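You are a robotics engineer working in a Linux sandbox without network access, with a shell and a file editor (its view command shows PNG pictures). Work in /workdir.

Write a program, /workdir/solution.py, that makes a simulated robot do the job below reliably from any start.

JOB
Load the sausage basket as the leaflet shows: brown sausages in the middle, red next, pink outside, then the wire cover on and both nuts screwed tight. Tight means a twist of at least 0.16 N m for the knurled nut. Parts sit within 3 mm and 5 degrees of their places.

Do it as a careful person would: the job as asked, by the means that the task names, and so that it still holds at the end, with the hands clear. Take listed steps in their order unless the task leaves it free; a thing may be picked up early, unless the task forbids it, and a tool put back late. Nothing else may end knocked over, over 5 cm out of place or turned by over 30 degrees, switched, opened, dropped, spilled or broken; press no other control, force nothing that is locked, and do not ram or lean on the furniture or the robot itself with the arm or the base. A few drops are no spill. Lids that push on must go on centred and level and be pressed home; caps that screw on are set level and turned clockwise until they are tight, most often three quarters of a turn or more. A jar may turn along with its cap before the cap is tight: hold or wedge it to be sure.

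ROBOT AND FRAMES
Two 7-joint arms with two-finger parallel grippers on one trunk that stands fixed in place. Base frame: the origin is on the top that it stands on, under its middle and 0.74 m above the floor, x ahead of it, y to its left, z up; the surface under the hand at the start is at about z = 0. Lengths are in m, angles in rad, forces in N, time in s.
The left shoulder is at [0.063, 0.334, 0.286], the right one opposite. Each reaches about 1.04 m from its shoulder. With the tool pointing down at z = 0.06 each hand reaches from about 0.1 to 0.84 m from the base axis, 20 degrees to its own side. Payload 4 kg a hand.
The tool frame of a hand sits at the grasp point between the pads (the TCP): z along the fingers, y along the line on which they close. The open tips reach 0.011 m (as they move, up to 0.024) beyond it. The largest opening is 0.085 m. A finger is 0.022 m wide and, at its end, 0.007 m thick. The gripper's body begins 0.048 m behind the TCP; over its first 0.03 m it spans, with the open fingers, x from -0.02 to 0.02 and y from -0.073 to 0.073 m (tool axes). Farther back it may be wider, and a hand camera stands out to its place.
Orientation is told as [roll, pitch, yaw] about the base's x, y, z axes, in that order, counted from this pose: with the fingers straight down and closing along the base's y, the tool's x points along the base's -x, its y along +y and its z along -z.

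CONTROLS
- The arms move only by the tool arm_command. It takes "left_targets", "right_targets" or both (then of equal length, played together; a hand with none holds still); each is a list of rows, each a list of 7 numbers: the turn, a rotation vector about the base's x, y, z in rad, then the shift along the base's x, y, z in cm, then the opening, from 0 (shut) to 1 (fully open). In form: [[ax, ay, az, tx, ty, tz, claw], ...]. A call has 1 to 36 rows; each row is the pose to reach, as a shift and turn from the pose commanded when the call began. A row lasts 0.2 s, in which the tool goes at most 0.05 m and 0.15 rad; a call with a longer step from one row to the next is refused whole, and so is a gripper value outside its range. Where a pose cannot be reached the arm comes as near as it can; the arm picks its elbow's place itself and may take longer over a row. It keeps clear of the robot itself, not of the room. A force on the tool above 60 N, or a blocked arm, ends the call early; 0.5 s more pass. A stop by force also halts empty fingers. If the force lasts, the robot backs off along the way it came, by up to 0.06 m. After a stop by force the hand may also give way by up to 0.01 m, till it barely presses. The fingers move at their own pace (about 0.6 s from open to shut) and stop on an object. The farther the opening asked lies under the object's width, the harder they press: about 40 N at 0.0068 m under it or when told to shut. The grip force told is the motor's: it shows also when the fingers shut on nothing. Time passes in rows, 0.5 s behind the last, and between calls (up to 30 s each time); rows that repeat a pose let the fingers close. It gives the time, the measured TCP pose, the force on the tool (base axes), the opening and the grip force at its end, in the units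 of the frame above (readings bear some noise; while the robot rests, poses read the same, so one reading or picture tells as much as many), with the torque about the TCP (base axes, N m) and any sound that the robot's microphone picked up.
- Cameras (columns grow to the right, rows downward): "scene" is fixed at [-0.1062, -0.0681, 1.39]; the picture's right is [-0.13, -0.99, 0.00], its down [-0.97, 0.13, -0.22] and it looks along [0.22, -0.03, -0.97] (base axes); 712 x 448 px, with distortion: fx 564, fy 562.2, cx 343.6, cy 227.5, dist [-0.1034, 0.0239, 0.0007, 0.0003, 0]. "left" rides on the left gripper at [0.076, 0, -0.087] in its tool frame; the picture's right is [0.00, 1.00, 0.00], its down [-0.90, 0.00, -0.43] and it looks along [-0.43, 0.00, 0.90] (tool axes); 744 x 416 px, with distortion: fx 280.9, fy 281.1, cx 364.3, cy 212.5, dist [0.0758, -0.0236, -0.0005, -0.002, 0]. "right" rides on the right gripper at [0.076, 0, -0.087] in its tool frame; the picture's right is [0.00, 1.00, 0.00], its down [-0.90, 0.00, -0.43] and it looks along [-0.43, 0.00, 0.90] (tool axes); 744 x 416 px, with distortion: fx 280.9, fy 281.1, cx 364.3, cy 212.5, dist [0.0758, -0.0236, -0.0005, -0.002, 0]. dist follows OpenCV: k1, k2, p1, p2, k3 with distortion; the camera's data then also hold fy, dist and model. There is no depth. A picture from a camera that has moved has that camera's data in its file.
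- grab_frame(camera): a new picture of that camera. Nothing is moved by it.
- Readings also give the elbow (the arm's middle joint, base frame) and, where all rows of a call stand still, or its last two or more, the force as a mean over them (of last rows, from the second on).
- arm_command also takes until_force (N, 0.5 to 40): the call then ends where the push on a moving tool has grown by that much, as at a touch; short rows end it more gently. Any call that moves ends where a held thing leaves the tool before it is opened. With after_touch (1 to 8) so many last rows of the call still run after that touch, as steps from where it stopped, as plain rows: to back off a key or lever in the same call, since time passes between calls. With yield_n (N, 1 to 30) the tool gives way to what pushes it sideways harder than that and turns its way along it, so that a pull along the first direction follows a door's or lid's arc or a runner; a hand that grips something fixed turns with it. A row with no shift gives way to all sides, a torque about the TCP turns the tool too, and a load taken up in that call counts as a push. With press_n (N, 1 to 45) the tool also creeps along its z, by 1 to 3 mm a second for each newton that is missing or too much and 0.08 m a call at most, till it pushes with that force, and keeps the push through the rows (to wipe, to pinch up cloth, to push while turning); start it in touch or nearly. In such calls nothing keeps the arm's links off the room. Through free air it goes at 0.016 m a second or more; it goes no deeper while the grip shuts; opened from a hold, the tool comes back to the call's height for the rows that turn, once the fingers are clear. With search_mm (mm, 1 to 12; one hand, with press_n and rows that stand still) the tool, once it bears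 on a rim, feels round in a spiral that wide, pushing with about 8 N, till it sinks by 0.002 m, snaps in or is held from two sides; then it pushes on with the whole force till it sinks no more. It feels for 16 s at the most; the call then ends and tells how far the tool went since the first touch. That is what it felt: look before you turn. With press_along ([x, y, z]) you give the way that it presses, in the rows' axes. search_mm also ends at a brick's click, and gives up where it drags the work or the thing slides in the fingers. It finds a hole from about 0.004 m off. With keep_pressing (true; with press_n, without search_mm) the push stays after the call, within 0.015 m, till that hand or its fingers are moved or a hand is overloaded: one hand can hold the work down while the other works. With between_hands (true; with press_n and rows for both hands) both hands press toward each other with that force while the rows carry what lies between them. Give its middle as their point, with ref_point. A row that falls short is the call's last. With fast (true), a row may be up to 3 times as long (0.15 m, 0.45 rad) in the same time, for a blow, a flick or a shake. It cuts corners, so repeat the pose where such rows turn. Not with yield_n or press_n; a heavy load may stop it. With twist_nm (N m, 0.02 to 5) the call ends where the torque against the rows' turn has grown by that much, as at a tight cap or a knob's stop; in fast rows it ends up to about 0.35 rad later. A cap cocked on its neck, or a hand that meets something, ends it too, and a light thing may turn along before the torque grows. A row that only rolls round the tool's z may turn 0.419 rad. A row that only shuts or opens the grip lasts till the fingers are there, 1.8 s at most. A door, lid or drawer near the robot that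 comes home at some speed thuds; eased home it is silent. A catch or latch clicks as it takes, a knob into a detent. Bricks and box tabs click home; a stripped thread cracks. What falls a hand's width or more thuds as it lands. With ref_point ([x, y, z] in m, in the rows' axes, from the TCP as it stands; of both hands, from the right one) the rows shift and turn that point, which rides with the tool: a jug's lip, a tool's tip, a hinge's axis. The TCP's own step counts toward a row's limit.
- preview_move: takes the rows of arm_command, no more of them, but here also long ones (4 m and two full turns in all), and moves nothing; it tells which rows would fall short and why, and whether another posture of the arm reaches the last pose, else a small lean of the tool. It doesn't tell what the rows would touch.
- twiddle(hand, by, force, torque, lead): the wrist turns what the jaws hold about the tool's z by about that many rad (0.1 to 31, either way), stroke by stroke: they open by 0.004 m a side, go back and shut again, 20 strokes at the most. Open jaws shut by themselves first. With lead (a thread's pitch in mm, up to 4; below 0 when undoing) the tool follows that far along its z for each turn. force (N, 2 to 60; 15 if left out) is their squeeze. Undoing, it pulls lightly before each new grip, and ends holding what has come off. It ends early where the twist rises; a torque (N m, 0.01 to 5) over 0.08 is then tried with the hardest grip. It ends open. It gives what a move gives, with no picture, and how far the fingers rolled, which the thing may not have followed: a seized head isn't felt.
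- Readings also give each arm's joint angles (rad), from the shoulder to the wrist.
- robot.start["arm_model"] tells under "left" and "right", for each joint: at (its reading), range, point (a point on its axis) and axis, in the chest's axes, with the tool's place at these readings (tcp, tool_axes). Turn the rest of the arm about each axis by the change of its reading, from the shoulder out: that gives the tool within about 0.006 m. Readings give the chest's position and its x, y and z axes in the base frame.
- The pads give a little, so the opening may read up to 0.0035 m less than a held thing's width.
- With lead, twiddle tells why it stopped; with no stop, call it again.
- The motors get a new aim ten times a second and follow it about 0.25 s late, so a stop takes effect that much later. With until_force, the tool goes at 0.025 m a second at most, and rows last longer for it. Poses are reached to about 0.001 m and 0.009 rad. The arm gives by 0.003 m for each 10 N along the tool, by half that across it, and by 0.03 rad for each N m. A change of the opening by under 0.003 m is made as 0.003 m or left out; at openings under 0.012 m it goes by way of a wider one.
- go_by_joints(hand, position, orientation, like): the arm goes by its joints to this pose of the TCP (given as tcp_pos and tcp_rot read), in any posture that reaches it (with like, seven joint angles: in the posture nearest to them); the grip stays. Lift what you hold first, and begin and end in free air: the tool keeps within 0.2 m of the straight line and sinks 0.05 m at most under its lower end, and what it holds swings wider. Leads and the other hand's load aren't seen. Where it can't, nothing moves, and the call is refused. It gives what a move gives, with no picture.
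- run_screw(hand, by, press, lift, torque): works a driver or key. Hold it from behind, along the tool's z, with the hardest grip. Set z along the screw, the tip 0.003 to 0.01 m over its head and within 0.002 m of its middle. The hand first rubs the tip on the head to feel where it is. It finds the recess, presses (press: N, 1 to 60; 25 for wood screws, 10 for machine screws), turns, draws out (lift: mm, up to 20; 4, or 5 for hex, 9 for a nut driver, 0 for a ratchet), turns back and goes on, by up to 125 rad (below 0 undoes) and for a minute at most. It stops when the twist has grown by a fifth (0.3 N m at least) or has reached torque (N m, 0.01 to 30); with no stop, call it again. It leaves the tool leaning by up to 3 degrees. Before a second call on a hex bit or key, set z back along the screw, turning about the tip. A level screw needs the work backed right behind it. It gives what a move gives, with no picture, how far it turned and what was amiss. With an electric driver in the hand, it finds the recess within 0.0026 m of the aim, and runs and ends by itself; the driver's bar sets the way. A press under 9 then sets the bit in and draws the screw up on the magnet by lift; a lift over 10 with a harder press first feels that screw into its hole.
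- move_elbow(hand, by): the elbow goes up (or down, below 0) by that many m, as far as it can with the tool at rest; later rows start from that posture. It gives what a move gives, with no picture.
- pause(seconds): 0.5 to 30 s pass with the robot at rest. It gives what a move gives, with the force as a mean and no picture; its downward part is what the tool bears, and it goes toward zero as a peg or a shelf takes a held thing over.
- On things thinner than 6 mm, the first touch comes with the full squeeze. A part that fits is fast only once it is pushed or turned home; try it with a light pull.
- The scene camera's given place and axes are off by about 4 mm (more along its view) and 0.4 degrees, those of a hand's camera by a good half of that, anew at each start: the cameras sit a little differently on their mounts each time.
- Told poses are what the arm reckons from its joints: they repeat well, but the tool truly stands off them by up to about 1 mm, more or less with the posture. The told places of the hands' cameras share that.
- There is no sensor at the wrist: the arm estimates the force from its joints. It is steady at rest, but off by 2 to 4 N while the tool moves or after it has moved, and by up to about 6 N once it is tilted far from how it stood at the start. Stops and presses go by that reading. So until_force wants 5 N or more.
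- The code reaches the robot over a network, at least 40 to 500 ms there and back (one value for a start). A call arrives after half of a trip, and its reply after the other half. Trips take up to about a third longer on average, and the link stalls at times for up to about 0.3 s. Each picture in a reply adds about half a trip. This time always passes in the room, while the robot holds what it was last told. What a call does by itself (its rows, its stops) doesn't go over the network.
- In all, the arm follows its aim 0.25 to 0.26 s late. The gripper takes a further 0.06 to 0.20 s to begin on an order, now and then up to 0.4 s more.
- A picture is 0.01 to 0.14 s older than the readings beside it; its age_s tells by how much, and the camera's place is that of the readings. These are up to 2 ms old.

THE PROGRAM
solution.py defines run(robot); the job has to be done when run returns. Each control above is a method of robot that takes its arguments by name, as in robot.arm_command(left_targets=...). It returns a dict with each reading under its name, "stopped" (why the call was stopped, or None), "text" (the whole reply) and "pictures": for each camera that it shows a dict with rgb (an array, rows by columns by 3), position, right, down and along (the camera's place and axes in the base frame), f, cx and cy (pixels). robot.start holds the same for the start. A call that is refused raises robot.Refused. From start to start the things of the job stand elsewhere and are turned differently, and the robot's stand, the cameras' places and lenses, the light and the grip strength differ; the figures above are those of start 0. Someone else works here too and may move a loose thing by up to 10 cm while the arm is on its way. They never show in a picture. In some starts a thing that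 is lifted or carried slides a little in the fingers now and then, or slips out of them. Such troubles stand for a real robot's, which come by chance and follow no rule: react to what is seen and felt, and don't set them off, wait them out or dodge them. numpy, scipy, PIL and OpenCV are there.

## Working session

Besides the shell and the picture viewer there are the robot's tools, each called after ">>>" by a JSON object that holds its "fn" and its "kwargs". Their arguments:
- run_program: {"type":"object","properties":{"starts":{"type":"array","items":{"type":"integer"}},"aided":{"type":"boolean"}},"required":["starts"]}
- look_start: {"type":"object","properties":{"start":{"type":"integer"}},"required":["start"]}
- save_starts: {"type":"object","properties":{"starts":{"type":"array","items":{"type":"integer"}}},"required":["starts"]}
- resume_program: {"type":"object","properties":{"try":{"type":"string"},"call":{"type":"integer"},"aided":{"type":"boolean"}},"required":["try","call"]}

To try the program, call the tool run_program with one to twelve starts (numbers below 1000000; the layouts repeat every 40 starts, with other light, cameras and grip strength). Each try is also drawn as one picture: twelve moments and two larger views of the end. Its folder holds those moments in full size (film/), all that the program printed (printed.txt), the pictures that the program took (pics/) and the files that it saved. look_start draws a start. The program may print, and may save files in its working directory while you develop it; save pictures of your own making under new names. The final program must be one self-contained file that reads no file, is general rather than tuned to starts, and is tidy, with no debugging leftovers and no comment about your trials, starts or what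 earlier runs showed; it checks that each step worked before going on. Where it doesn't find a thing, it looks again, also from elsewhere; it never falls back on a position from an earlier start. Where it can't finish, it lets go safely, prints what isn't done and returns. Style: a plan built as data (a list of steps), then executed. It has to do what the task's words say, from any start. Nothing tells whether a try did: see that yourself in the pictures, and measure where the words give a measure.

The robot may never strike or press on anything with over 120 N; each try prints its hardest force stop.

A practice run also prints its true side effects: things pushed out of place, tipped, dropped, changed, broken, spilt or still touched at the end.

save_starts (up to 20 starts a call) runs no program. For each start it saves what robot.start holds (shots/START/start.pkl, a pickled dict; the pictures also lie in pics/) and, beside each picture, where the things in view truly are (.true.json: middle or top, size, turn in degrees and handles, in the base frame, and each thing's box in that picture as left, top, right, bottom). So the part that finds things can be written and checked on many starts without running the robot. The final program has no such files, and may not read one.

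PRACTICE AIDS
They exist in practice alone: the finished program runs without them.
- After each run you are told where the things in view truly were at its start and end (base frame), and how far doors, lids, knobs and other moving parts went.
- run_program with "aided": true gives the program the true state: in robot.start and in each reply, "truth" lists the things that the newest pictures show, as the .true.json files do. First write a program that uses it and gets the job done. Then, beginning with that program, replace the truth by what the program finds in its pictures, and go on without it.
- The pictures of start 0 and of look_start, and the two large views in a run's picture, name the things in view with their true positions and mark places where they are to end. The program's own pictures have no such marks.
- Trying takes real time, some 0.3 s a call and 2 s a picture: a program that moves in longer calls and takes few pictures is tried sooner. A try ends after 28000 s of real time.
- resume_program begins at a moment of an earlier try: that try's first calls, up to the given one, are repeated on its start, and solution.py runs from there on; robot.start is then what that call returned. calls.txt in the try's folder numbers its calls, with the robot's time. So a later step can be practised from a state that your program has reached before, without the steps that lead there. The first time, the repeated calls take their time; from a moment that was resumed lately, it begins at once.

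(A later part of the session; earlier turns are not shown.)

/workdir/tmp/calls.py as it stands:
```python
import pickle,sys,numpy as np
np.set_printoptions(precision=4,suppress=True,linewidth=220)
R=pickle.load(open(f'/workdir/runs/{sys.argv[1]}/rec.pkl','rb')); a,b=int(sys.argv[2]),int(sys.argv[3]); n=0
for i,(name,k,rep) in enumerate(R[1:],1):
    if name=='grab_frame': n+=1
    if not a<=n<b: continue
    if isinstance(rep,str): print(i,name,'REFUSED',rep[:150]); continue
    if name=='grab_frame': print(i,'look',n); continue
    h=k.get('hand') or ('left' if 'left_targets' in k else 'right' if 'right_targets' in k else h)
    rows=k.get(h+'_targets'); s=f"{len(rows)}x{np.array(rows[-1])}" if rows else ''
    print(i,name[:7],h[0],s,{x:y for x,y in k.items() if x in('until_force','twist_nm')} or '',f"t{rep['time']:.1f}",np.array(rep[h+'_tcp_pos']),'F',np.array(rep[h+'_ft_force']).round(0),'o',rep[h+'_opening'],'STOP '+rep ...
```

```bash
cd /workdir; grep -ln "twiddle\|moment" src/*.py src/old/* tmp/*.py tools/*.py runs/*/solution.py 2>/dev/null | head -30; cat src/exp3.py src/exp4.py | cut -c1-260; ls runs | cut -d_ -f1 | uniq -c | tr '\n' ' '
```

```text
src/exp3.py
src/exp6.py
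src/old/exp1.py
src/old/exp_base.py
tmp/tw.py
runs/005_start0/solution.py
runs/006_start0/solution.py
runs/007_start0/solution.py
runs/008_start0/solution.py
runs/009_start0/solution.py
runs/010_start0/solution.py
runs/012_start13/solution.py
runs/013_start13/solution.py
runs/014_start13/solution.py
runs/015_start13/solution.py
runs/016_start13/solution.py
runs/021_start8/solution.py
runs/022_start8/solution.py
runs/023_start8/solution.py

def run(robot):
    b=Body(robot); h='right' if robot.start['right_opening']<0.03 else 'left'; b.asked[h]=0.019
    def tr():
        r=robot.grab_frame(camera=h)
        return [(t['centre'],t['yaw'],t['tilt']) for t in r['truth'] if t['name'] in('knurled nut','sausage basket') and t['centre'][2]>0.02]
    def st():
        r=b.reply; return f"z {r[h+'_tcp_pos'][2]} yaw {r[h+'_tcp_rot'][2]} Fz {r[h+'_ft_force'][2]} Mz {r[h+'_moment'][2]} g {r[h+'_grip_force']}"
    T=b.tool(h)
    b.lower(h,shifted(T,-0.034*Z),5)
    T=b.tool(h); c=carry(T,[0,0,0.0195]); sweep=2.0; tot=0
    for k in range(23):
        n=int(np.ceil(sweep/0.14))
        P=[screwed(T,c,a) for a in np.linspace(0,sweep,n+1)[1:]]
        stop=b.follow(h,P+P[-1:]*3); a=st()
        b.fingers(h,0.033); b.call('pause',seconds=0.5); print(k,b.reply['time'],a,'|',st(),np.round(b.joints(h)[[0,2]],2),stop,tr() if k%4==0 or k>16 else '')
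        T=shifted(T,-Z*NUT_LEAD*sweep/2/np.pi*(k<19))
        b.follow(h,[screwed(T,c,a) for a in np.linspace(sweep,0,n+1)[1:]]); 
        b.fingers(h,0.019 if k<20 else 0)
    b.fingers(h,0.04); b.move(h,shifted(b.tool(h),0.05*Z)); print(tr())

def run(robot):
    b=Body(robot); h='right' if robot.start['right_opening']<0.03 else 'left'; b.asked[h]=0.019; robot.grab_frame(camera=h); b.call('pause',seconds=0.5)
    def get(n):
        for f in (lambda:b.reply,lambda:robot.grab_frame(camera=h),lambda:robot.grab_frame(camera='scene')):
            L=[t for t in f().get('truth',[]) if t['name']==n and t['centre'][2]>0.02]
            if L: return L[0]
        return dict(centre=[0,0,0],tilt=-1)
    def F(): b.call('pause',seconds=1); return b.reply[h+'_mean force'][2]
    def stroke(T,c,a,row=0.14,**k):
        P=[screwed(T,c,x) for x in np.linspace(0,a,int(np.ceil(abs(a)/row))+1)[1:]]; return b.follow(h,P,**k)
    b.fingers(h,0); T0=b.tool(h); S0=np.array(get('sausage basket')['centre'])
    for off,sw in [((0,0),0.0),((0,0),0.3),((0,0),0.7),((0.001,0),0.7),((0,0.001),0.7),((-0.001,0),0.7),((0,-0.001),0.7),((0.0015,0),0.7),((0,0.0015),0.7),((-0.0015,0),0.7),((0,-0.0015),0.7),((0.002,0),0.7)]:
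        T=shifted(T0,[off[0],off[1],-0.019]); b.move(h,T,within=0.0004)
        b.lower(h,shifted(T,-0.012*Z),6); T=b.tool(h); z=T[2,3]; n1=get('knurled nut')['centre']; c=carry(T,[0,0,0.0195])
        if sw: stroke(shifted(T,-0.001*Z),c,sw)
        T1=b.tool(h); f0=F(); b.follow(h,b.line(h,shifted(T1,0.004*Z),0.002)); f1=F(); z1=b.tool(h)[2,3]-T1[2,3]; B2=get('sausage basket'); n2=get('knurled nut')
        print(off,sw,'z',z,n1,'after',round(T1[2,3],4),'F',f0,f1,'rise',round(z1,4),n2['centre'],n2['tilt'],B2['centre'],B2['tilt'])
        b.follow(h,b.line(h,T1,0.002)); stroke(T1,c,-sw-0.4); b.follow(h,b.line(h,shifted(b.tool(h),0.012*Z),0.002),until_force=6)
        B2=get('sausage basket')
        if B2['centre'][2]>0.0265 or b.reply['stopped']: print('stuck',B2['centre'],b.reply['stopped'])
        b.move(h,pose(b.tool(h)[:3,3],T0[:3,:3]))
      1 002       1 004       1 005       1 006       1 007       1 008       1 009       1 010       2 011       1 012       1 013       1 014       1 015       1 016       1 017       1 018       1 019       3 020       1 021       1 022       1 023       1 024       1 025       3 026       3 027       6 028       2 029       3 030       6 031       1 032       1 033       1 034      10 035      10 036      12 037       1 038      12 039      12 040      12 041 
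```

```bash
cd /workdir; export OMP_NUM_THREADS=1; grep -h "withdraw \[(" runs/040_start*/log.txt | grep -c True; for r in runs/040_start*; do grep "withdraw \[(" $r/log.txt | tail -1; done; python tmp/calls.py 040_start203 53 55 | tail -32 | cut -c1-200; cat src/dev_log.py | cut -c1-200
```

```text
24
withdraw [(np.float64(6.43), True), (np.float64(6.47), True)]
withdraw [(6.39, True), (np.float64(6.44), True)]
withdraw [(6.4, True), (np.float64(6.39), True)]
withdraw [(np.float64(6.45), True), (np.float64(6.39), True)]
withdraw [(6.39, True), (6.39, True)]
withdraw [(np.float64(6.41), True), (6.39, True)]
withdraw [(6.4, True), (6.4, True)]
withdraw [(6.39, True), (np.float64(6.4), True)]
withdraw [(6.39, True), (np.float64(6.47), True)]
withdraw [(np.float64(6.43), True), (6.39, True)]
withdraw [(6.71, True), (np.float64(6.49), True)]
withdraw [(6.39, True), (np.float64(6.43), True)]
340 arm_com l 24x[ 0.     -0.      3.      0.5609  0.0529  0.      0.3882]  t943.6 [ 0.2721 -0.192   0.072 ] F [ 1. -0. -1.] o 0.0329 
341 arm_com l 1x[0. 0. 0. 0. 0. 0. 0.]  t945.2 [ 0.2723 -0.1924  0.0719] F [ 1. -1. -0.] o 0.0243 
342 arm_com l 23x[-0.      0.     -3.     -0.5609 -0.0529 -0.0477  0.    ]  t951.0 [ 0.2659 -0.193   0.0717] F [-3. -2. -0.] o 0.0243 
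343 arm_com l 24x[ 0.     -0.      3.      0.5609  0.0529  0.      0.3882]  t957.1 [ 0.272  -0.1929  0.0717] F [-1.  0. -1.] o 0.0333 
344 arm_com l 1x[0. 0. 0. 0. 0. 0. 0.]  t958.7 [ 0.2722 -0.1925  0.0719] F [-1. -0. -1.] o 0.0243 
345 arm_com l 23x[-0.      0.     -3.     -0.5609 -0.0529 -0.0477  0.    ]  t964.3 [ 0.2657 -0.193   0.0713] F [-1. -2.  1.] o 0.0243 
346 arm_com l 24x[ 0.     -0.      3.      0.5609  0.0529  0.      0.3882]  t970.3 [ 0.2723 -0.1923  0.0713] F [-0. -1.  0.] o 0.0336 
347 arm_com l 1x[0. 0. 0. 0. 0. 0. 0.]  t971.7 [ 0.2722 -0.1924  0.0711] F [ 0. -1.  1.] o 0.0249 
348 arm_com l 23x[-0.      0.     -3.     -0.5609 -0.0529 -0.0477  0.    ]  t977.4 [ 0.2661 -0.193   0.0708] F [-2. -1.  1.] o 0.0249 
349 arm_com l 24x[ 0.     -0.      3.      0.5609  0.0529  0.      0.3882]  t983.4 [ 0.2722 -0.192   0.0706] F [-1.  1. -1.] o 0.0329 
350 arm_com l 1x[0. 0. 0. 0. 0. 0. 0.]  t984.7 [ 0.272  -0.1926  0.071 ] F [-1.  1. -1.] o 0.0249 
351 arm_com l 23x[-0.      0.     -3.     -0.5609 -0.0529 -0.0477  0.    ]  t990.3 [ 0.2663 -0.1931  0.0705] F [1. 1. 0.] o 0.0249 
352 arm_com l 24x[ 0.     -0.      3.      0.5609  0.0529  0.      0.3882]  t996.3 [ 0.2717 -0.1924  0.0702] F [ 1. -1.  2.] o 0.0336 
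353 arm_com l 1x[0. 0. 0. 0. 0. 0. 0.]  t997.9 [ 0.2719 -0.1925  0.0698] F [ 1. -1.  2.] o 0.0243 
354 arm_com l 19x[-0.      0.     -2.4557 -0.4966 -0.1904 -0.0391  0.    ]  t1002.8 [ 0.2664 -0.1949  0.0686] F [ 0. -1.  1.] o 0.0249 
355 arm_com l 20x[ 0.     -0.      2.4557  0.4966  0.1904  0.      0.3882]  t1007.9 [ 0.2722 -0.193   0.0694] F [2. 0. 1.] o 0.0336 
356 arm_com l 1x[0. 0. 0. 0. 0. 0. 0.]  t1009.3 [ 0.2724 -0.1927  0.0697] F [2. 0. 1.] o 0.0239 
357 arm_com l 8x[-0.     -0.     -1.     -0.1242 -0.2406 -0.0159  0.    ] {'twist_nm': 0.2} t1010.6 [ 0.2723 -0.1928  0.0696] F [2. 0. 2.] o 0.0243 STOP the amount asked; the commanded pose is now the
358 arm_com l 2x[-0.0005 -0.0013  0.0415 -0.0139  0.0358  0.054   0.3882]  t1012.2 [ 0.2725 -0.1927  0.0707] F [ 2. -0.  2.] o 0.0333 
359 arm_com l 1x[0. 0. 0. 0. 0. 0. 0.]  t1013.7 [ 0.2726 -0.1926  0.0706] F [ 2. -0.  3.] o 0.0239 
360 arm_com l 8x[-0.     -0.     -1.     -0.1242 -0.2406 -0.0159  0.    ] {'twist_nm': 0.2} t1015.0 [ 0.2726 -0.1927  0.0706] F [ 1. -0. -0.] o 0.0239 STOP the amount asked; the commanded pose is now 
361 arm_com l 2x[-0.0005 -0.0043  0.0265 -0.0439  0.0258 -0.046   0.3882]  t1016.7 [ 0.2721 -0.1927  0.0706] F [ 1. -1. -0.] o 0.0333 
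362 arm_com l 1x[0. 0. 0. 0. 0. 0. 0.]  t1018.1 [ 0.2724 -0.1925  0.0704] F [ 2. -2.  0.] o 0.0239 
363 arm_com l 8x[-0.     -0.     -1.     -0.1242 -0.2406 -0.0159  0.    ]  t1020.8 [ 0.2708 -0.195   0.0703] F [0. 1. 0.] o 0.0243 
364 arm_com l 1x[0.     0.     0.     0.     0.     0.     0.3882]  t1022.4 [ 0.271  -0.1946  0.0702] F [1. 2. 0.] o 0.0333 
365 arm_com l 4x[0.     0.     0.     0.     0.     2.8    0.3882]  t1024.2 [ 0.2713 -0.1949  0.0976] F [ 0. -0. -1.] o 0.0333 
366 arm_com l 1x[0.     0.     0.     0.     0.     0.     0.4706]  t1025.6 [ 0.2713 -0.195   0.0975] F [ 0. -0. -1.] o 0.0405 
367 arm_com l 5x[ 0.      0.      0.      0.6343 -0.9395  7.4138  0.4706]  t1027.5 [ 0.2774 -0.204   0.1723] F [-1.  2. -1.] o 0.0405 
368 go_by_j l   t1031.3 [ 0.2655 -0.0306  0.2373] F [ 1. -1.  0.] o 0.0405 
369 look 54
370 go_by_j l   t1035.4 [0.4059 0.2301 0.405 ] F [-0. -2.  1.] o 0.0405 
371 go_by_j l   t1038.4 [0.2701 0.4436 0.5323] F [ 2. -2. -1.] o 0.0405 

import pickle,time,builtins
np.set_printoptions(precision=1,suppress=True,linewidth=220)
def LOG(*a):
    open('log.txt','a').write(' '.join(str(round(float(x),4) if isinstance(x,(float,np.floating)) else x) for x in a)+'\n')
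def print(*a):
    LOG('PRINT',*a); builtins.print(f"[{_S['job'].body.reply['time']:.0f}s]" if _S.get('job') else '',*a)
_S=dict(n=0,truth=[],rec=[])
class _Robot:
    def __init__(s,r):
        if len(r.start.get('pictures',{}))<3:
            st=dict(r.pause(seconds=0.5)); fr=[r.grab_frame(camera=c) for c in ('left','right','scene')]; st['pictures']={c:p for f in fr for c,p in f['pictures'].items()}; st['truth']=fr[2].get('trut
        s.r=r; s.start=r.start; s.Refused=r.Refused; _S['truth']=r.start.get('truth',[]); _S['rec'].append(('start',None,{k:v for k,v in r.start.items()}))
    def __getattr__(s,name):
        def f(**k):
            try: rep=getattr(s.r,name)(**k)
            except s.Refused as e: _S['rec'].append((name,k,str(e))); raise
            keep=dict(rep)
            if name=='grab_frame':
                _S['truth']=rep.get('truth',[]); _S['n']+=1
            else: keep.pop('pictures',None); keep.pop('truth',None)
            _S['rec'].append((name,k,keep)); 
            if rep.get('stopped'): LOG('   stop',name,rep['stopped'][:70])
            return rep
        return f
def _err(t,truth):
    c=[u for u in truth if u.kind==t.kind or u.kind in SAUSAGES and t.kind in SAUSAGES]
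    u=min(c,key=lambda u:norm(u.place-t.place),default=None)
    if u is None or norm(u.place-t.place)>0.03: return f'{t.kind}?'
    e=(t.place-u.place)*1000; a=np.degrees(wrap(heading(t.frame)-heading(u.frame),np.pi))
    return f"{t.kind[:2]}{'*' if t.held else ''}{'' if u.kind==t.kind else '!='+u.kind}({e[0]:.1f},{e[1]:.1f},{e[2]:.1f}"+('' if t.kind=='nut' else f',{a:.1f}°')+')'
def _wrap(cls,name,after=None,before=None):
    f=getattr(cls,name)
    def g(self,*a,**k):
        if before: before(self,*a,**k)
        r=f(self,*a,**k)
        if after: after(self,r,*a,**k)
        return r
    setattr(cls,name,g)
def _look(job,r,hand,reply=None,inspection=False):
    _S['job']=job; truth=to_things(_S['truth'])[0]; eye=job.body.tool(hand)[:3,3]
    near=[t for t in job.table.things if t.seen and (t.kind in('basket','cover') or norm(t.place-eye)<0.2 and norm((t.place-eye)[:2])<0.07) or t.held]
    LOG(f"  look{_S['n']} {hand[0]} t{job.body.reply['time']:.0f} z{eye[2]:.2f} miss{job.table.missing()}",*([_err(t,truth) for t in near] if truth else [t.kind[:2] for t in near]))
    if truth and job.hold:
        u=min(truth,key=lambda u:norm(u.place-job.hold.thing.place)); _S['ih']=carry(inverse(job.body.tool(hand)),u.place)*1000
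        if norm(_S['ih']-_S['ih0'])>2.2: LOG('  SLID',_S['ih']-_S['ih0'],'tilt',u.tilt)
_wrap(Job,'look',_look)
_wrap(Table,'lose',before=lambda T,t:LOG('  LOSE',t.kind,t.place*1000))
_wrap(Job,'take',lambda j,r,hand,reach:LOG('take',hand,reach.target.kind,'open',j.body.opening(hand),'F',j.body.reply[hand+'_grip_force'],'cost',round(reach.cost,1),'pitch',round(-reach.tool[0,2],2)))
_wrap(Job,'take',lambda j,r,hand,reach:_S.update(ih0=j.hold.in_hand[:3,3]*1000))
_wrap(Job,'relay',before=lambda j,things,goals:print('relay',things[0].kind))
_wrap(Job,'roll_clear',before=lambda j,t:print('roll',t.kind,(t.place*1000).round()))
_wrap(Job,'set_down',before=lambda j,*a:print('set_down',j.hold.thing.kind))
_wrap(Body,'lower',lambda b,r,hand,tool,force:LOG('  lower short',round(r*1000,1)))
_wrap(Job,'start_thread',lambda j,r:LOG('  thread',r))
def _insp(j,r,plan):
    B=j.table.basket; LOG('inspect',*[f"{t.kind[:2]}{carry(inverse(B.frame),t.place)*1000}" +'P'*int(t.placed) for t in j.table.riders() if t not in j.table.pinned()])
_wrap(Job,'inspect',_insp)
_rh=refit_held
def refit_held(view,looks,frame,blinds):
    m=_rh(view,looks,frame,blinds); d=inverse(frame)@m.frame; LOG('  held a',round(m.agreement,2),'s',round(m.share,2),d[:3,3]*1000,round(np.degrees(d[0,2]),1)); return m
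_wd=Job.withdraw
_wrap(Job,'withdraw',before=lambda j,hand,grip:LOG('withdraw',[(round(t.turned/6.283,2),t.tight) for t in j.table.of('nut') if t.turned]))
_run=run
def run(robot):
    t0=time.process_time()
    try: _run(_Robot(robot))
    finally:
        pickle.dump(_S['rec'],open('rec.pkl','wb')); print('looks',_S['n'],'cpu',round(time.process_time()-t0))
```

```bash
cd /workdir; for r in 005 006 007 008 009 010 012 013 014 015 016; do echo "== $r"; head -c 2600 runs/${r}_*/printed.txt | cut -c1-230; done | head -170
```

```text
== 005
move 1.4 right [0.3601, -0.3597, 0.3296] [0.0, 0.0, 0.0] F [-1.9, -1.8, 0.1] M [0.46, -0.29, 0.02] o 0.0852 g 0.1 
      q [0.168, -0.021, 0.265, 1.808, 0.005, 1.354, -3.044] None []
like [ 0.6865  0.1655 -0.1728  2.3376  0.0474  0.6415  0.4838]
go 8.2 left [0.2289, 0.1404, 0.1401] [0.002, 0.002, 1.759] F [1.2, -1.4, 0.3] M [0.22, 0.1, -0.08] o 0.0852 g 0.0 
      q [0.714, 0.162, -0.138, 2.339, 0.035, 0.642, 0.506] None []
move 9.6 left [0.2291, 0.1402, 0.1402] [0.002, 0.002, 1.759] F [1.1, -1.7, 0.3] M [0.26, 0.08, -0.09] o 0.0428 g 0.2 
      q [0.714, 0.162, -0.138, 2.339, 0.035, 0.642, 0.506] None []
PIC 0 left []
move 11.4 left [0.2287, 0.1397, 0.0359] [0.0, -0.004, 1.768] F [0.6, -0.5, 0.7] M [0.01, 0.05, 0.12] o 0.0428 g 0.1 
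      q [0.792, 0.503, -0.065, 2.468, 0.19, 0.178, 0.337] None []
PIC 1 left []
move 13.3 left [0.2287, 0.1399, 0.0364] [-0.002, -0.002, 1.766] F [0.4, -0.7, -0.4] M [0.17, 0.04, 0.1] o 0.0216 g 9.3 
      q [0.796, 0.501, -0.063, 2.471, 0.19, 0.175, 0.337] None []
PIC 2 left [('beef sausage', [0.228, 0.14, 0.02], 11.0, 0), ('beef sausage', [0.305, -0.39, 0.02], 1.0, 0)]
move 15.1 left [0.2288, 0.1397, 0.1402] [-0.002, 0.003, 1.767] F [0.0, -1.7, -0.5] M [0.24, -0.02, -0.02] o 0.0216 g 9.3 
      q [0.644, 0.166, -0.222, 2.339, 0.061, 0.641, 0.464] None []
PIC 3 left [('beef sausage', [0.228, 0.14, 0.123], 11.0, 0), ('beef sausage', [0.305, -0.39, 0.02], 1.0, 0)]
like [ 1.0876  0.5764 -0.0969  1.7291  0.0709  0.8395 -1.1466]
go 21.2 left [0.2457, -0.0922, 0.1196] [0.0, 0.0, 3.072] F [0.0, -0.1, 1.1] M [-0.02, 0.06, -0.02] o 0.0216 g 9.6 
      q [1.098, 0.576, -0.084, 1.73, 0.061, 0.84, -1.138] None []
PIC 4 left [('beef sausage', [0.246, -0.092, 0.103], 86.0, 0), ('beef sausage', [0.305, -0.39, 0.02], 1.0, 0)]
move 22.9 left [0.2465, -0.0921, 0.0608] [0.0, 0.0, 3.07] F [0.9, -0.6, 0.1] M [0.11, 0.08, -0.01] o 0.0216 g 9.3 
      q [1.105, 0.679, -0.072, 1.78, 0.072, 0.686, -1.143] None []
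PIC 5 left [('beef sausage', [0.246, -0.092, 0.044], 86.0, 0), ('beef sausage', [0.305, -0.39, 0.02], 1.0, 0)]
move 25.2 left [0.2468, -0.0917, 0.0417] [-0.002, 0.0, 3.07] F [-0.4, -0.7, 0.8] M [0.09, -0.09, 0.01] o 0.0216 g 8.8 
      q [1.107, 0.716, -0.066, 1.791, 0.073, 0.639, -1.145] stopped in row 1 (left hand): the force on the tool changed by as much as was asked; the commanded pose now lies on the row's line, as far along as the tool got ["stopped
PIC 6 left [('beef sausage', [0
== 006
tw 151.3 left [0.2528, 0.0158, 0.0715] [-0.002, -0.009, -0.052] F [0.6, -1.2, 0.6] M [0.1, -0.03, -0.11] o 0.0372 g 0.0 
      q [0.447, 0.691, -0.834, 2.073, 0.805, 0.728, 1.388] None ['fingers rolled: 12.601', 'strokes: 6']
PIC 0 left [('sausage basket', [0.245, -0.111, 0.026], -94.0, 0), ('wire cover', [0.245, -0.112, 0.061], -94.0, 0), ('knurled nut', [0.253, 0.015, 0.054], 127.0, 0), ('knurled nut', [0.418, -0.34, 0.008], -72.0, 0)]
tw 210.4 left [0.2537, 0.0162, 0.0683] [-0.012, -0.019, -0.09] F [0.8, -1.0, 0.4] M [0.0, 0.13, -0.06] o 0.0367 g 0.0 
      q [0.45, 0.689, -0.82, 2.091, 0.829, 0.698, 1.405] None ['fingers rolled: 12.601', 'strokes: 6']
PIC 1 left [('sausage basket', [0.245, -0.111, 0.026], -94.0, 0), ('wire cover', [0.245, -0.112, 0.061], -94.0, 0), ('knurled nut', [0.253, 0.015, 0.052], 128.0, 0), ('knurled nut', [0.418, -0.34, 0.008], -72.0, 0)]
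tw 251.4 left [0.2542, 0.0161, 0.0671] [-0.016, -0.014, 0.663] F [0.2, -0.1, 1.1] M [0.09, 0.0, 0.05] o 0.036 g 0.1 
      q [0.586, 0.62, -0.616, 2.089, 0.654, 0.616, 0.815] the twist at the wrist rose to the torque asked for ['fingers rolled: 6.458', 'strokes: 5', 'stopped: the twist at the wrist rose to the torque asked for']
PIC 2 left [('sausage basket', [0.245, -0.111, 0.026], -94.0, 0), ('wire cover', [0.245, -0.112, 0.061], -94.0, 0), ('knurled nut', [0.253, 0.015, 0.051], 112.0, 0), ('knurled nut', [0.418, -0.34, 0.008], -72.0, 0)]
time: 251.4
left_tcp_pos: [0.2542, 0.0161, 0.0671]
left_tcp_rot: [-0.016, -0.014, 0.663]
left_ft_force: [0.2, -0.1, 1.1]
left_mean force: [0.27, -0.2, 1.02]
left_moment: [0.09, 0.0, 0.05]
left_opening: 0.036
left_grip_force: 0.1
left_joint angles: [0.586, 0.62, -0.616, 2.089, 0.654, 0.616, 0.815]
left_elbow: [0.2651, 0.202, 0.631]
right_tcp_pos: [0.3598, -0.3596, 0.3296]
right_tcp_rot: [0.002, 0.0, 0.0]
right_ft_force: [-1.5, -1.5, 0.8]
right_mean force: [-1.56, -1.51, 0.8]
right_moment: [0.34, -0.22, 0.07]
right_opening: 0.0852
right_grip_force: 0.1
right_joint angles: [0.164, -0.021, 0.264, 1.808, 0.005, 1.354, -3.044]
right_elbow: [0.054, -0.337, 0.707]
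chest position: [-0.0002, -0.0001, 0.2858]
chest axes: [[1.0, 0.0, 0.0], [0.0, 1.0, 0.0], [0.0, 0.0, 1.0]]
fingers rolled: 6.458
strokes: 5
stopped: the twist at the wrist rose to the torque asked for
{'stopped': 'the twist at the wrist rose to the torque asked for', 'time': 251.4, 'left_tcp_pos': [0.2542, 0.0161, 0.0671], 'left_tcp_rot': [-0.016, -0.014, 0.663], 'left_ft_force': [0.2, -0.1, 1.1], 'left_mean force': [0.27, -0.2
== 007
move 253.6 left [0.2532, 0.0154, 0.0698] [-0.005, -0.002, 1.501] F [-0.6, -0.7, 0.4] M [0.11, -0.22, -0.02] o 0.036 g 0.0 
      q [0.723, 0.567, -0.41, 2.077, 0.415, 0.574, 0.213] None []
move 255.5 left [0.2536, 0.0154, 0.0698] [-0.005, -0.004, 1.499] F [0.4, -0.4, 1.8] M [0.2, -0.05, 0.08] o 0.0248 g 23.3 
      q [0.723, 0.567, -0.408, 2.077, 0.417, 0.574, 0.213] None []
turn 0 [-0.005, -0.004, 1.499] [0.0, -0.6, 1.3] [0.11, -0.14, 0.02] 0.0248 23.3 None [] [('sausage', [0.245, -0.111, 0.026], -94.0), ('knurled', [0.253, 0.015, 0.051], 112.0)]
turn 0.06 [-0.006, -0.002, 1.557] [0.6, -3.1, -0.7] [0.1, 0.07, -0.11] 0.0248 23.2 None [] [('sausage', [0.245, -0.111, 0.026], -94.0), ('knurled', [0.253, 0.015, 0.051], 112.0)]
turn 0.06 [-0.002, -0.002, 1.614] [0.2, -1.8, 0.2] [0.09, 0.07, -0.03] 0.0245 22.2 None [] [('sausage', [0.245, -0.111, 0.026], -94.0), ('knurled', [0.253, 0.015, 0.051], 112.0)]
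turn 0.06 [-0.005, 0.0, 1.677] [-0.3, -0.5, -0.1] [-0.07, -0.06, -0.2] 0.0245 21.4 None [] [('sausage', [0.245, -0.111, 0.026], -94.0), ('knurled', [0.253, 0.015, 0.051], 113.0)]
turn 0.06 [-0.003, -0.001, 1.733] [0.4, 2.2, 0.6] [0.01, -0.1, -0.13] 0.024 21.2 None [] [('sausage', [0.245, -0.111, 0.026], -94.0), ('knurled', [0.253, 0.015, 0.051], 113.0)]
turn 0.06 [-0.005, -0.003, 1.794] [-0.1, -0.1, 1.4] [-0.03, 0.07, -0.06] 0.024 21.4 None [] [('sausage', [0.245, -0.111, 0.026], -94.0), ('knurled', [0.253, 0.015, 0.051], 117.0)]
turn -0.06 [-0.005, -0.004, 1.749] [1.4, -1.5, 0.9] [-0.01, 0.05, 0.11] 0.024 21.5 None [] [('sausage', [0.245, -0.111, 0.026], -94.0), ('knurled', [0.253, 0.015, 0.051], 116.0)]
turn -0.06 [-0.005, -0.004, 1.691] [1.4, -3.0, 1.0] [0.27, 0.17, 0.3] 0.0245 21.3 None [] [('sausage', [0.245, -0.111, 0.026], -94.0), ('knurled', [0.253, 0.015, 0.051], 114.0)]
turn -0.06 [-0.005, -0.002, 1.628] [-0.6, -1.7, 0.2] [-0.03, -0.05, 0.28] 0.0245 21.7 None [] [('sausage', [0.245, -0.111, 0.026], -94.0), ('knurled', [0.253, 0.015, 0.051], 112.0)]
turn -0.06 [-0.005, -0.001, 1.564] [0.6, -2.6, 1.0] [0.17, 0.15, 0.08] 0.0248 22.4 None [] [('sausage', [0.245, -0.111, 0.026], -94.0), ('knurled', [0.253, 0.015, 0.051], 111.0)]
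turn -0.06 [-0.007, 0.002, 1.505] [-0.1, -4.4, 0.1] [0.21, -0.05, 0.07] 0.0248 23.0 None [] [('sausage', [0.245, -0.111, 0.026], -94.0), ('knurled', [0.253, 0.015, 0.051], 111.0)]
turn -0.06 [-0.007, 0.002, 1.442] [0.8, 0.1, 1.7] [0.1, 0.09, 0.15] 0.0248 23.1 None [] [('sausage', [0.245, -0.111, 0.026], -94.0), ('knurled', [0.253, 0.015, 0.051], 111.0)]
turn -0.06 [-0.007, 0.002, 1.383] [-0.1, -2.1, 1.9] [0.22, -0.02, 0.07] 0.0248
== 008
move 213.8 left [0.2532, 0.0157, 0.0697] [0.0, 0.002, 1.508] F [-1.1, 0.0, 1.2] M [-0.09, -0.15, -0.03] o 0.0367 g 0.0 
      q [0.714, 0.567, -0.414, 2.079, 0.408, 0.571, 0.216] None []
0.3 235.1 [0.2535, 0.0159, 0.069] 4.992 3 None [] [([0.245, -0.111, 0.026], -94.0), ([0.253, 0.015, 0.051], -158.0)]
0.06 256.4 [0.2533, 0.0161, 0.0684] 1.134 3 the twist at the wrist rose to the torque asked for [] [([0.245, -0.111, 0.026], -94.0), ([0.253, 0.016, 0.051], 131.0)]
0.12 268.8 [0.2532, 0.0161, 0.0681] 0.175 2 the twist at the wrist rose to the torque asked for [] [([0.245, -0.111, 0.026], -94.0), ([0.253, 0.016, 0.051], 121.0)]
0.16 281.0 [0.2532, 0.0161, 0.0679] 0.017 2 the twist at the wrist rose to the torque asked for [] [([0.245, -0.111, 0.026], -94.0), ([0.253, 0.016, 0.051], 118.0)]
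0.2 293.4 [0.253, 0.016, 0.0676] 0.017 2 the twist at the wrist rose to the torque asked for [] [([0.245, -0.111, 0.026], -94.0), ([0.253, 0.016, 0.051], 109.0)]
0.25 305.6 [0.2533, 0.0156, 0.0675] 0.035 2 the twist at the wrist rose to the torque asked for [] [([0.245, -0.111, 0.026], -94.0), ([0.253, 0.016, 0.051], 105.0)]
0.3 317.8 [0.2536, 0.0155, 0.0672] 0.017 2 the twist at the wrist rose to the torque asked for [] [([0.245, -0.111, 0.026], -94.0), ([0.253, 0.016, 0.051], 104.0)]
0.4 331.7 [0.2535, 0.0158, 0.0673] 0.995 2 None [] [([0.245, -0.111, 0.026], -94.0), ([0.253, 0.016, 0.051], 103.0)]
0.5 353.1 [0.2535, 0.0157, 0.0668] 0.995 3 None [] [([0.245, -0.111, 0.026], -94.0), ([0.253, 0.016, 0.051], 102.0)]
0.7 367.6 [0.2541, 0.0152, 0.0672] 0.995 2 None [] [([0.245, -0.111, 0.026], -94.0), ([0.253, 0.016, 0.051], 102.0)]
1.0 382.8 [0.2545, 0.0155, 0.0675] 0.995 2 None [] [([0.245, -0.111, 0.026], -94.0), ([0.253, 0.016, 0.051], 101.0)]
2.0 397.0 [0.2542, 0.016, 0.0677] 0.995 2 None [] [([0.245, -0.111, 0.026], -94.0), ([0.253, 0.016, 0.051], 101.0)]
== 009
above [0.0015, 0, 0] 0 [0.2475, -0.1108, 0.1029] [0.0, -0.002, 1.498] [1.7, -1.0, -2.0] [0.09, 0.27, 0.03]  [([0.245, -0.111, 0.026], -94.0, 0), ([0.247, -0.111, 0.079], -94.0, 0)]
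   down [0.2464, -0.1105, 0.0843] [0.002, 0.005, 1.508] [-0.2, -1.3, -2.7] [0.2, 0.11, 0.09] stopped in row 8 (left hand): the force on the tool changed by as much [([0.245, -0.111, 0.026], -94.0, 0), ([0.246, -0.111, 0.061], -94.
above [0.0025, 0, 0] 0 [0.2472, -0.1111, 0.1027] [0.0, -0.004, 1.498] [-0.2, -0.1, -1.1] [0.01, -0.03, 0.05]  [([0.245, -0.111, 0.026], -94.0, 0), ([0.247, -0.112, 0.079], -94.0, 1)]
   down [0.2469, -0.1107, 0.0927] [0.009, -0.002, 1.505] [-2.2, -3.4, -1.4] [0.2, -0.18, -0.03] stopped in row 6 (left hand): the force on the tool changed by as much [([0.245, -0.111, 0.026], -94.0, 0), ([0.246, -0.111, 0.069], -
   search [0.2464, -0.1106, 0.084] [-0.002, 0.03, 1.51] [0.5, -1.6, -2.0] [0.11, 0.03, -0.1] stopped in row 3 (left hand): it sank and bears again, or is held from [([0.245, -0.111, 0.026], -94.0, 0), ([0.246, -0.112, 0.061], -94.
["left joints allow a turn about the tool's z of: [3.491, -4.363]", 'the left tool went since the first touch: [-0.0002, 0.0008, -0.0069]', 'stopped in row 3 (left hand): it sank and bears again, or is held from two sides; the com
above [0, 0.0025, 0] 0 [0.2441, -0.1085, 0.1029] [0.005, -0.007, 1.499] [0.2, 0.1, -2.2] [-0.14, -0.02, -0.03]  [([0.245, -0.111, 0.026], -94.0, 0), ([0.244, -0.109, 0.079], -94.0, 2)]
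   down [0.2447, -0.1088, 0.0984] [0.004, 0.002, 1.499] [-0.2, -0.7, -1.2] [0.05, -0.34, 0.05] stopped in row 4 (left hand): the force on the tool changed by as much [([0.245, -0.111, 0.026], -94.0, 0), ([0.244, -0.109, 0.075], -9
   search [0.2454, -0.1, 0.0834] [0.01, 0.007, 1.487] [-6.8, -1.5, 10.8] [0.37, 0.22, 0.17]  [([0.244, -0.102, 0.026], -95.0, 0), ([0.245, -0.101, 0.061], -95.0, 1)]
["left joints allow a turn about the tool's z of: [3.491, -4.363]", 'the left tool went since the first touch: [0.0003, 0.0098, -0.0006]']
above [0.004, 0, 0] 0 [0.2493, -0.1115, 0.1032] [0.0, 0.004, 1.503] [-0.4, -1.0, -1.1] [0.21, -0.09, -0.18]  [([0.247, -0.099, 0.026], -95.0, 0), ([0.249, -0.113, 0.081], -94.0, 0)]
   down [0.2488, -0.1109, 0.0835] [0.0, 0.0, 1.501] [-1.0, -0.5, -0.6] [-0.07, -0.2, -0.01] stopped in row 8 (left hand): the force on the tool changed by as much [([0.247, -0.099, 0.026], -95.0, 0), ([0.248, -0.112, 0.061], -94.0
above [0.002, 0, 0] 1.0 [0.247, -0.11, 0.1031] [0.0, 0.003, 1.517] [-0.1, -1.1, -1.4] [0.1, 0.11, 0.01]  [(
== 010
above [0.004, 0, 0] [0.2578, 0.0158, 0.0838] [0.7, -0.6, 0.2]  [([0.245, -0.111, 0.026], -94.0, 0), ([0.258, 0.016, 0.064], 122.0, 1)]
   down [0.2581, 0.0154, 0.079] [-0.8, -0.2, 1.0] stopped in row 5 (left hand): the force on the too [([0.245, -0.111, 0.026], -94.0, 0), ([0.258, 0.015, 0.06], 122.0, 0)]
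   pull [0.2578, 0.0156, 0.0817] [0.0, -1.1, 0.1]  [([0.245, -0.111, 0.026], -94.0, 0), ([0.258, 0.015, 0.062], 122.0, 0)]
above [0.003, 0, 0] [0.257, 0.0156, 0.0839] [1.3, 0.2, 0.8]  [([0.245, -0.111, 0.026], -94.0, 0), ([0.257, 0.016, 0.064], 122.0, 0)]
   down [0.2572, 0.015, 0.0787] [1.0, -1.0, 2.2] stopped in row 5 (left hand): the force on the too [([0.245, -0.111, 0.026], -94.0, 0), ([0.257, 0.015, 0.06], 122.0, 0)]
   pull [0.2571, 0.0161, 0.0817] [-0.8, -0.7, 0.2]  [([0.245, -0.111, 0.026], -94.0, 0), ([0.257, 0.016, 0.062], 122.0, 1)]
above [0, 0.0025, 0] [0.253, 0.0188, 0.0838] [-1.6, -1.0, 0.6]  [([0.245, -0.111, 0.026], -94.0, 0), ([0.253, 0.019, 0.064], 122.0, 1)]
   down [0.2535, 0.0186, 0.0789] [-0.8, -0.2, 0.9] stopped in row 5 (left hand): the force on the too [([0.245, -0.111, 0.026], -94.0, 0), ([0.253, 0.018, 0.06], 122.0, 1)]
   pull [0.2535, 0.0184, 0.0817] [-0.1, -0.3, 0.2]  [([0.245, -0.111, 0.026], -94.0, 0), ([0.253, 0.018, 0.062], 122.0, 1)]
above [0.002, 0, 0] [0.2556, 0.016, 0.0839] [0.7, -1.4, 0.5]  [([0.245, -0.111, 0.026], -94.0, 0), ([0.255, 0.016, 0.065], 122.0, 1)]
   down [0.255, 0.0155, 0.0767] [1.6, -1.5, -5.0] stopped in row 5 (left hand): the force on the too [([0.246, -0.111, 0.026], -94.0, 0), ([0.256, 0.015, 0.059], 135.0, 0)]
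   pull [0.255, 0.0154, 0.0811] [1.1, -1.3, 1.2]  [([0.246, -0.111, 0.026], -94.0, 0), ([0.256, 0.015, 0.061], 135.0, 0)]
above [0.0015, 0, 0] [0.2551, 0.0163, 0.0836] [0.5, -0.3, -1.7]  [([0.246, -0.111, 0.026], -94.0, 0), ([0.256, 0.016, 0.064], 136.0, 0)]
   down [0.2554, 0.0158, 0.0766] [0.4, 0.4, 0.4] stopped in row 6 (left hand): the force on the too [([0.246, -0.111, 0.026], -95.0, 0), ([0.257, 0.016, 0.057], 135.0, 0)]
   pull [0.2554, 0.0159, 0.0795] [0.4, -0.8, -0.8]  [([0.246, -0.111, 0.026], -95.0, 0), ([0.256, 0.016, 0.06], 135.0, 0)]
above [0.001, 0, 0] [0.2554, 0.0164, 0.0836] [0.5, -1.4, -0.1]  [([0.246, -0.111, 0.026], -95.0, 0), ([0.256, 0.016, 0.064], 136.0, 0)]
   down [0.2552, 0.016, 0.0767] [0.3, -0.9, -2.5] stopped in row 5 (left hand): the force on the too [([0.246, -0.111, 0.026], -94.0, 0), ([0.256, 0.016, 0.057], 136.0, 0)]
   pull [0.2552, 0.0161, 0.0799] [-1.0, -0.2, 0.6]  [([0.246, -0.111, 0.026], -94.0, 0), ([0.256, 0.016, 0.06], 136.0, 0)]
== 012
start 314.6 [0.2427, -0.5909, 0.1046] F [1.3, 0.9, 0.9] Mz 0.07 q [-0.99  0.44 -0.04  2.08  0.03  0.76  0.02]  [([0.223, -0.462, 0.026], -82.0, 0), ([0.24, -0.588, 0.085], 18.0, 0)]
down 318.1 [0.2422, -0.5908, 0.0764] F [0.3, 1.3, 0.9] Mz 0.2 q [-0.99  0.5  -0.04  2.11  0.04  0.66  0.02] stopped in row 12 (right hand): the force on the tool changed by as mu [([0.223, -0.462, 0.026], -82.0, 0), ([0.24, -0.588
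turn0 320.5 [0.2371, -0.5886, 0.0759] F [-1.8, 0.8, 1.5] Mz 0.15 q [-0.82  0.43  0.36  2.31 -0.65  0.48 -1.18]  [([0.223, -0.462, 0.026], -82.0, 0), ([0.241, -0.588, 0.057], -94.0, 0)]
turn1 327.8 [0.2375, -0.5883, 0.0757] F [1.1, 1.1, 1.7] Mz 0.27 q [-0.82  0.43  0.37  2.31 -0.67  0.48 -1.16] stopped in row 5 (right hand): the torque grew by the amount asked; th [([0.223, -0.462, 0.026], -82.0, 0), ([0.24, -0.5
Traceback (most recent call last):
  File "solution.py", line 520, in run
    b.follow(h,[screwed(T,c,a) for a in np.linspace(ang,0,n+1)[1:]]);
    ~~~~~~~~^^^^^^^^^^^^^^^^^^^^^^^^^^^^^^^^^^^^^^^^^^^^^^^^^^^^^^^^
  File "solution.py", line 459, in follow
    return self.call("arm_command", **{hand + "_targets": rows}, **options)
           ~~~~~~~~~^^^^^^^^^^^^^^^^^^^^^^^^^^^^^^^^^^^^^^^^^^^^^^^^^^^^^^^
  File "solution.py", line 439, in call
    raise Trouble(f"{control} was refused: {refusal}") from None
<run_path>.Trouble: arm_command was refused: row 1 steps farther than a row can; nothing moved
== 013
0 324.6 z 0.0761 yaw 0.227 Fz -0.2 Mz 0.2 g 17.4 | z 0.0763 yaw 0.234 Fz 0.1 Mz 0.09 g 0.1 [-0.83  0.36] None [([0.223, -0.462, 0.026], -82.0, 0), ([0.241, -0.588, 0.057], -94.0, 0)]
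1 336.8 z 0.0757 yaw 0.227 Fz 0.6 Mz 0.16 g 18.2 | z 0.0757 yaw 0.227 Fz 0.8 Mz 0.17 g 0.1 [-0.83  0.35] None 
2 348.7 z 0.0754 yaw 0.229 Fz 0.9 Mz 0.16 g 18.0 | z 0.0754 yaw 0.229 Fz -0.1 Mz 0.07 g 0.2 [-0.84  0.34] None 
3 361.7 z 0.0755 yaw 0.23 Fz 0.5 Mz 0.15 g 17.8 | z 0.0755 yaw 0.227 Fz -0.3 Mz 0.15 g 0.0 [-0.83  0.35] None 
4 374.1 z 0.0744 yaw 0.23 Fz 1.6 Mz 0.04 g 18.1 | z 0.0744 yaw 0.238 Fz 1.1 Mz 0.16 g 0.0 [-0.82  0.36] None [([0.223, -0.462, 0.026], -82.0, 0), ([0.241, -0.588, 0.055], 165.0, 0)]
5 386.4 z 0.0747 yaw 0.23 Fz 0.2 Mz 0.02 g 17.4 | z 0.0747 yaw 0.23 Fz -0.3 Mz 0.08 g 0.0 [-0.84  0.35] None 
6 398.4 z 0.0732 yaw 0.232 Fz 1.2 Mz 0.09 g 18.3 | z 0.0744 yaw 0.23 Fz -0.3 Mz 0.06 g 0.0 [-0.84  0.34] None 
7 410.3 z 0.0737 yaw 0.232 Fz 1.3 Mz 0.16 g 17.3 | z 0.074 yaw 0.232 Fz 1.4 Mz 0.06 g 0.2 [-0.84  0.34] None 
8 421.9 z 0.0732 yaw 0.23 Fz 0.5 Mz 0.26 g 17.8 | z 0.0741 yaw 0.239 Fz 0.7 Mz 0.18 g 0.1 [-0.84  0.33] None [([0.223, -0.462, 0.026], -82.0, 0), ([0.241, -0.588, 0.054], 65.0, 0)]
9 435.2 z 0.073 yaw 0.232 Fz 1.6 Mz 0.12 g 18.4 | z 0.073 yaw 0.232 Fz 1.7 Mz 0.11 g 0.1 [-0.85  0.33] None 
10 448.2 z 0.0728 yaw 0.234 Fz 1.6 Mz 0.15 g 18.5 | z 0.0728 yaw 0.234 Fz 1.4 Mz 0.14 g 0.1 [-0.85  0.33] None 
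11 460.1 z 0.073 yaw 0.231 Fz 2.2 Mz 0.16 g 17.4 | z 0.0722 yaw 0.236 Fz 1.5 Mz 0.12 g 0.1 [-0.85  0.33] None 
12 472.0 z 0.0724 yaw 0.225 Fz -0.6 Mz 0.18 g 17.7 | z 0.0725 yaw 0.234 Fz 0.3 Mz 0.19 g 0.1 [-0.84  0.33] None [([0.223, -0.462, 0.026], -82.0, 0), ([0.241, -0.588, 0.053], -30.0, 0)]
13 484.3 z 0.0721 yaw 0.23 Fz 1.7 Mz 0.13 g 18.0 | z 0.0718 yaw 0.23 Fz 1.1 Mz 0.12 g 0.0 [-0.87  0.31] None 
14 497.1 z 0.0715 yaw 0.225 Fz 0.3 Mz 0.11 g 17.8 | z 0.0714 yaw 0.234 Fz 0.4 Mz -0.03 g 0.1 [-0.83  0.34] None 
15 509.8 z 0.0714 yaw 0.232 Fz 0.8 Mz 0.18 g 18.1 | z 0.0715 yaw 0.232 Fz -0.9 Mz 0.24 g 0.0 [-0.85  0.33] None 
16 522.1 z 0.071 yaw 0.234 Fz 0.9 Mz 0.05 g 17.1 | z 0.071 yaw 0.234 Fz 0.7 Mz 0.11 g 0.0 [-0.86  0.32] None [([0.223, -0.463, 0.026], -82.0, 0), ([0.241, -0.588, 0.052], -124.0, 0)]
17 534.4 z 0.0707 yaw 0.229 Fz 0.3 Mz 0.16 g 18.2 | z 0.0706 yaw 0.229 Fz 0.1 Mz 0.05 g 0.0 [-0.84  0.34] None [([0.223, -0.463, 0.026], -82.0, 0), ([0.241, -0.588, 0.051], 121.0, 0)]
18 546.5 z 0.0703 yaw 0.234 Fz -0.7 Mz 0.21 g 18.8 | z 0.0703 yaw 0.234 Fz -0.7 Mz 0.18 g 0.0 [-0.86  0.32] None [([0.223, -0.463, 0.026], -82.0, 0), ([0.241, -0.588, 0.
== 014
rest [0.18, 0.04, 0.05, 0.09, 0.24, 0.01, 0.06, 0.14] [7.0]
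```

```bash
cd /workdir; cat src/exp6.py | cut -c1-250; for r in 014 015 016 021 022 023; do echo "== $r"; head -c 3000 runs/${r}_*/printed.txt | cut -c1-200; done | head -120
```

```text
def run(robot):
    body=Body(robot); hand='left'; body.asked[hand]=0.033; grip=GRIPS['nut']
    def nut():
        t=[t for t in robot.grab_frame(camera=hand)['truth'] if t['name']=='knurled nut']; return min(t,key=lambda t:norm(np.array(t['centre'])-body.tool(hand)[:3,3]))
    T=body.tool(hand); print(T[:3,2]); centre=np.array([0.2,-0.139,0.051]); centre=carry(T,0.0195*Z)
    start=screwed(T,centre,-1.0)
    def undo():
        body.follow(hand,body.line(hand,T,0.01),grip.release); body.fingers(hand,0); body.follow(hand,stroke(start,centre,1.0,0.4)); body.fingers(hand,grip.release); print('undone',nut()['yaw'])
    for tq in (0.1,0.13,0.16,0.19,0.25):
        undo()
        body.call('twiddle',hand=hand,by=1.5,torque=tq,lead=1.0); print(tq,nut()['yaw'],[l for l in body.reply['text'].split('\n') if not l.startswith(('left_','right_','chest','time'))][:3])
        body.asked[hand]=body.opening(hand)
    for rows in (0.03,0.135):
      for rep in range(2):
        undo()
        body.follow(hand,body.line(hand,start,0.01),grip.release); body.fingers(hand,0)
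        body.follow(hand,[screwed(start,centre,a) for a in np.arange(rows,1.01,rows)]); body.fingers(hand,grip.release); print('own',rows,nut()['yaw'])
== 014
rest [0.18, 0.04, 0.05, 0.09, 0.24, 0.01, 0.06, 0.14] [7.0]
time: 584.6
left_tcp_pos: [0.2709, 0.444, 0.5323]
left_tcp_rot: [-0.002, 0.346, -2.646]
left_ft_force: [0.3, -0.8, -1.2]
left_mean force: [0.4, -0.82, -1.31]
left_moment: [-0.11, 0.07, -0.02]
left_opening: 0.0852
left_grip_force: 0.1
left_joint angles: [-0.457, -0.353, 0.019, 1.452, 0.016, 1.696, -0.016]
left_elbow: [-0.073, 0.2709, 0.6811]
right_tcp_pos: [0.2394, -0.591, 0.0701]
right_tcp_rot: [0.0, -0.134, 1.133]
right_ft_force: [-0.2, 1.9, 0.6]
right_mean force: [-0.47, 1.89, 0.55]
right_moment: [-0.12, -0.09, 0.15]
right_opening: 0.0248
right_grip_force: 30.6
right_joint angles: [-0.951, 0.489, 0.166, 2.189, -0.339, 0.579, -0.613]
right_elbow: [0.171, -0.4951, 0.6571]
chest position: [-0.0001, 0.0002, 0.2857]
chest axes: [[1.0, 0.0, 0.0], [0.0, 1.0, 0.0], [0.0, 0.0, 1.0]]
[1.0]
[1.0]
[0.0]
== 015
tw 0.03 56.0 15.0 the twist at the wrist rose to the torque asked for
tw 0.08 66.0 6.0 the twist at the wrist rose to the torque asked for
tw 0.12 55.0 11.0 the twist at the wrist rose to the torque asked for
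tw 0.16 58.0 7.0 the twist at the wrist rose to the torque asked for
tw 0.2 56.0 5.0 the twist at the wrist rose to the torque asked for
tw 0.25 55.0 3.0 the twist at the wrist rose to the torque asked for
tw 0.5 54.0 -1.0 None
g5 17.1 25.0 -1.0 (array([ 0.24 , -0.588,  0.051]), -1.0)
g10 17.2 52.0 10.0 (array([ 0.239, -0.588,  0.051]), 7.0)
g18 17.8 56.0 11.0 (array([ 0.239, -0.588,  0.051]), 7.0)
slow 30.8 57.0 5.0 (array([ 0.237, -0.588,  0.051]), 0.0)
mid 30.1 51.0 -1.0 (array([ 0.236, -0.588,  0.051]), -1.0)
roll 30.0 26.0 -2.0 (array([ 0.235, -0.588,  0.051]), -2.0)
deep 31.3 24.0 0.0 (array([ 0.234, -0.588,  0.051]), -1.0)
high 30.7 26.0 0.0 (array([ 0.234, -0.588,  0.051]), -1.0)
p-.3 30.7 26.0 0.0 (array([ 0.234, -0.588,  0.051]), -1.0)
p-.3fast 31.4 25.0 -1.0 (array([ 0.234, -0.588,  0.051]), -1.0)
p-.6 31.0 25.0 0.0 (array([ 0.234, -0.588,  0.051]), -1.0)
== 016
0 0 0.15 23242 [0.18 0.01] (array([ 0.24 , -0.589,  0.051]), 0.0)
0 0 0.22 44252 [0.13 0.02] (array([ 0.24 , -0.589,  0.051]), -1.0)
0 0 0.3 5--54 [0.23 0.19] (array([ 0.24 , -0.589,  0.051]), -2.0)
0 0 None ----- [0.16 0.26] (array([ 0.24 , -0.589,  0.051]), -3.0)
0 0.033 0.15 ----- [0.18 0.18] (array([ 0.24 , -0.589,  0.051]), -3.0)
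0 0.033 0.22 ----- [0.19 0.12] (array([ 0.24 , -0.589,  0.051]), -3.0)
0 0.033 0.3 ----- [0.15 0.16] (array([ 0.24 , -0.589,  0.051]), -3.0)
0 0.033 None ----- [0.13 0.13] (array([ 0.24 , -0.589,  0.051]), -3.0)
-0.5 0 0.15 22252 [0.08 0.15] (array([ 0.24 , -0.589,  0.051]), -3.0)
-0.5 0 0.22 -5252 [0.15 0.13] (array([ 0.238, -0.589,  0.051]), -4.0)
-0.5 0 0.3 -5-2- [0.15 0.14] (array([ 0.237, -0.589,  0.051]), -5.0)
-0.5 0 None ----- [0.14 0.15] (array([ 0.237, -0.589,  0.051]), -6.0)
-0.5 0.033 0.15 -332- [0.04 0.08] (array([ 0.237, -0.589,  0.051]), -6.0)
-0.5 0.033 0.22 ----- [0.07 0.12] (array([ 0.237, -0.589,  0.051]), -6.0)
-0.5 0.033 0.3 5---- [0.08 0.1 ] (array([ 0.237, -0.589,  0.051]), -6.0)
-0.5 0.033 None ----- [0.14 0.13] (array([ 0.237, -0.589,  0.051]), -6.0)
== 021
Traceback (most recent call last):
  File "solution.py", line 962, in run
    job=Job(robot); body=job.body; job.table.edge=-0.63
  File "solution.py", line 605, in __init__
    self.table = Table(self.body)
                 ~~~~~^^^^^^^^^^^
  File "solution.py", line 541, in __init__
    self.edge = min(t['centre'][1] for t in v)-0.758 if v else EDGES[round(body.robot.start['right_tcp_pos'][0],2)]
                                                               ~~~~~^^^^^^^^^^^^^^^^^^^^^^^^^^^^^^^^^^^^^^^^^^^^^^^
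KeyError: 0.19
== 022
[array([ 0.201, -0.139,  0.057]), array([ 0.192, -0.393,  0.057])]
32.5 21.9 [ 0.   -0.05] -0.06 -45.0 0.052
33.5 21.4 [ 0.   -0.02] 0.24 -102.0 0.052
34.5 21.3 [0.   0.02] 0.05 -161.0 0.052
35.5 21.6 [ 0.   -0.03] -0.09 141.0 0.051
36.5 22.1 [-0.009  0.04 ] 0.12 81.0 0.051
37.5 21.6 [0.   0.04] 0.05 23.0 0.051
38.5 21.8 [0.   0.09] -0.11 4.0 0.051
39.5 21.9 [-0.    0.11] 0.11 4.0 0.051
40.5 21.9 [0.   0.03] 0.0 4.0 0.051
41.5 22.4 [ 0.   -0.05] 0.12 4.0 0.051
== 023
[-0.0026  0.0058 -1.    ]
undone 20.0
0.1 18.0 ['fingers rolled: 0.035', 'strokes: 2', 'stopped: the twist at the wrist rose to the torque asked for']
undone 52.0
0.13 13.0 ['fingers rolled: 0.559', 'strokes: 2', 'stopped: the twist at the wrist rose to the torque asked for']
undone 47.0
0.16 12.0 ['fingers rolled: 0.541', 'strokes: 2', 'stopped: the twist at the wrist rose to the torque asked for']
undone 58.0
0.19 8.0 ['fingers rolled: 0.716', 'strokes: 2', 'stopped: the twist at the wrist rose to the torque asked for']
undone 22.0
0.25 4.0 ['fingers rolled: 0.192', 'strokes: 2', 'stopped: the twist at the wrist rose to the torque asked for']
undone 20.0
own 0.03 5.0
undone 21.0
own 0.03 4.0
undone 20.0
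own 0.135 5.0
undone 36.0
own 0.135 4.0
```

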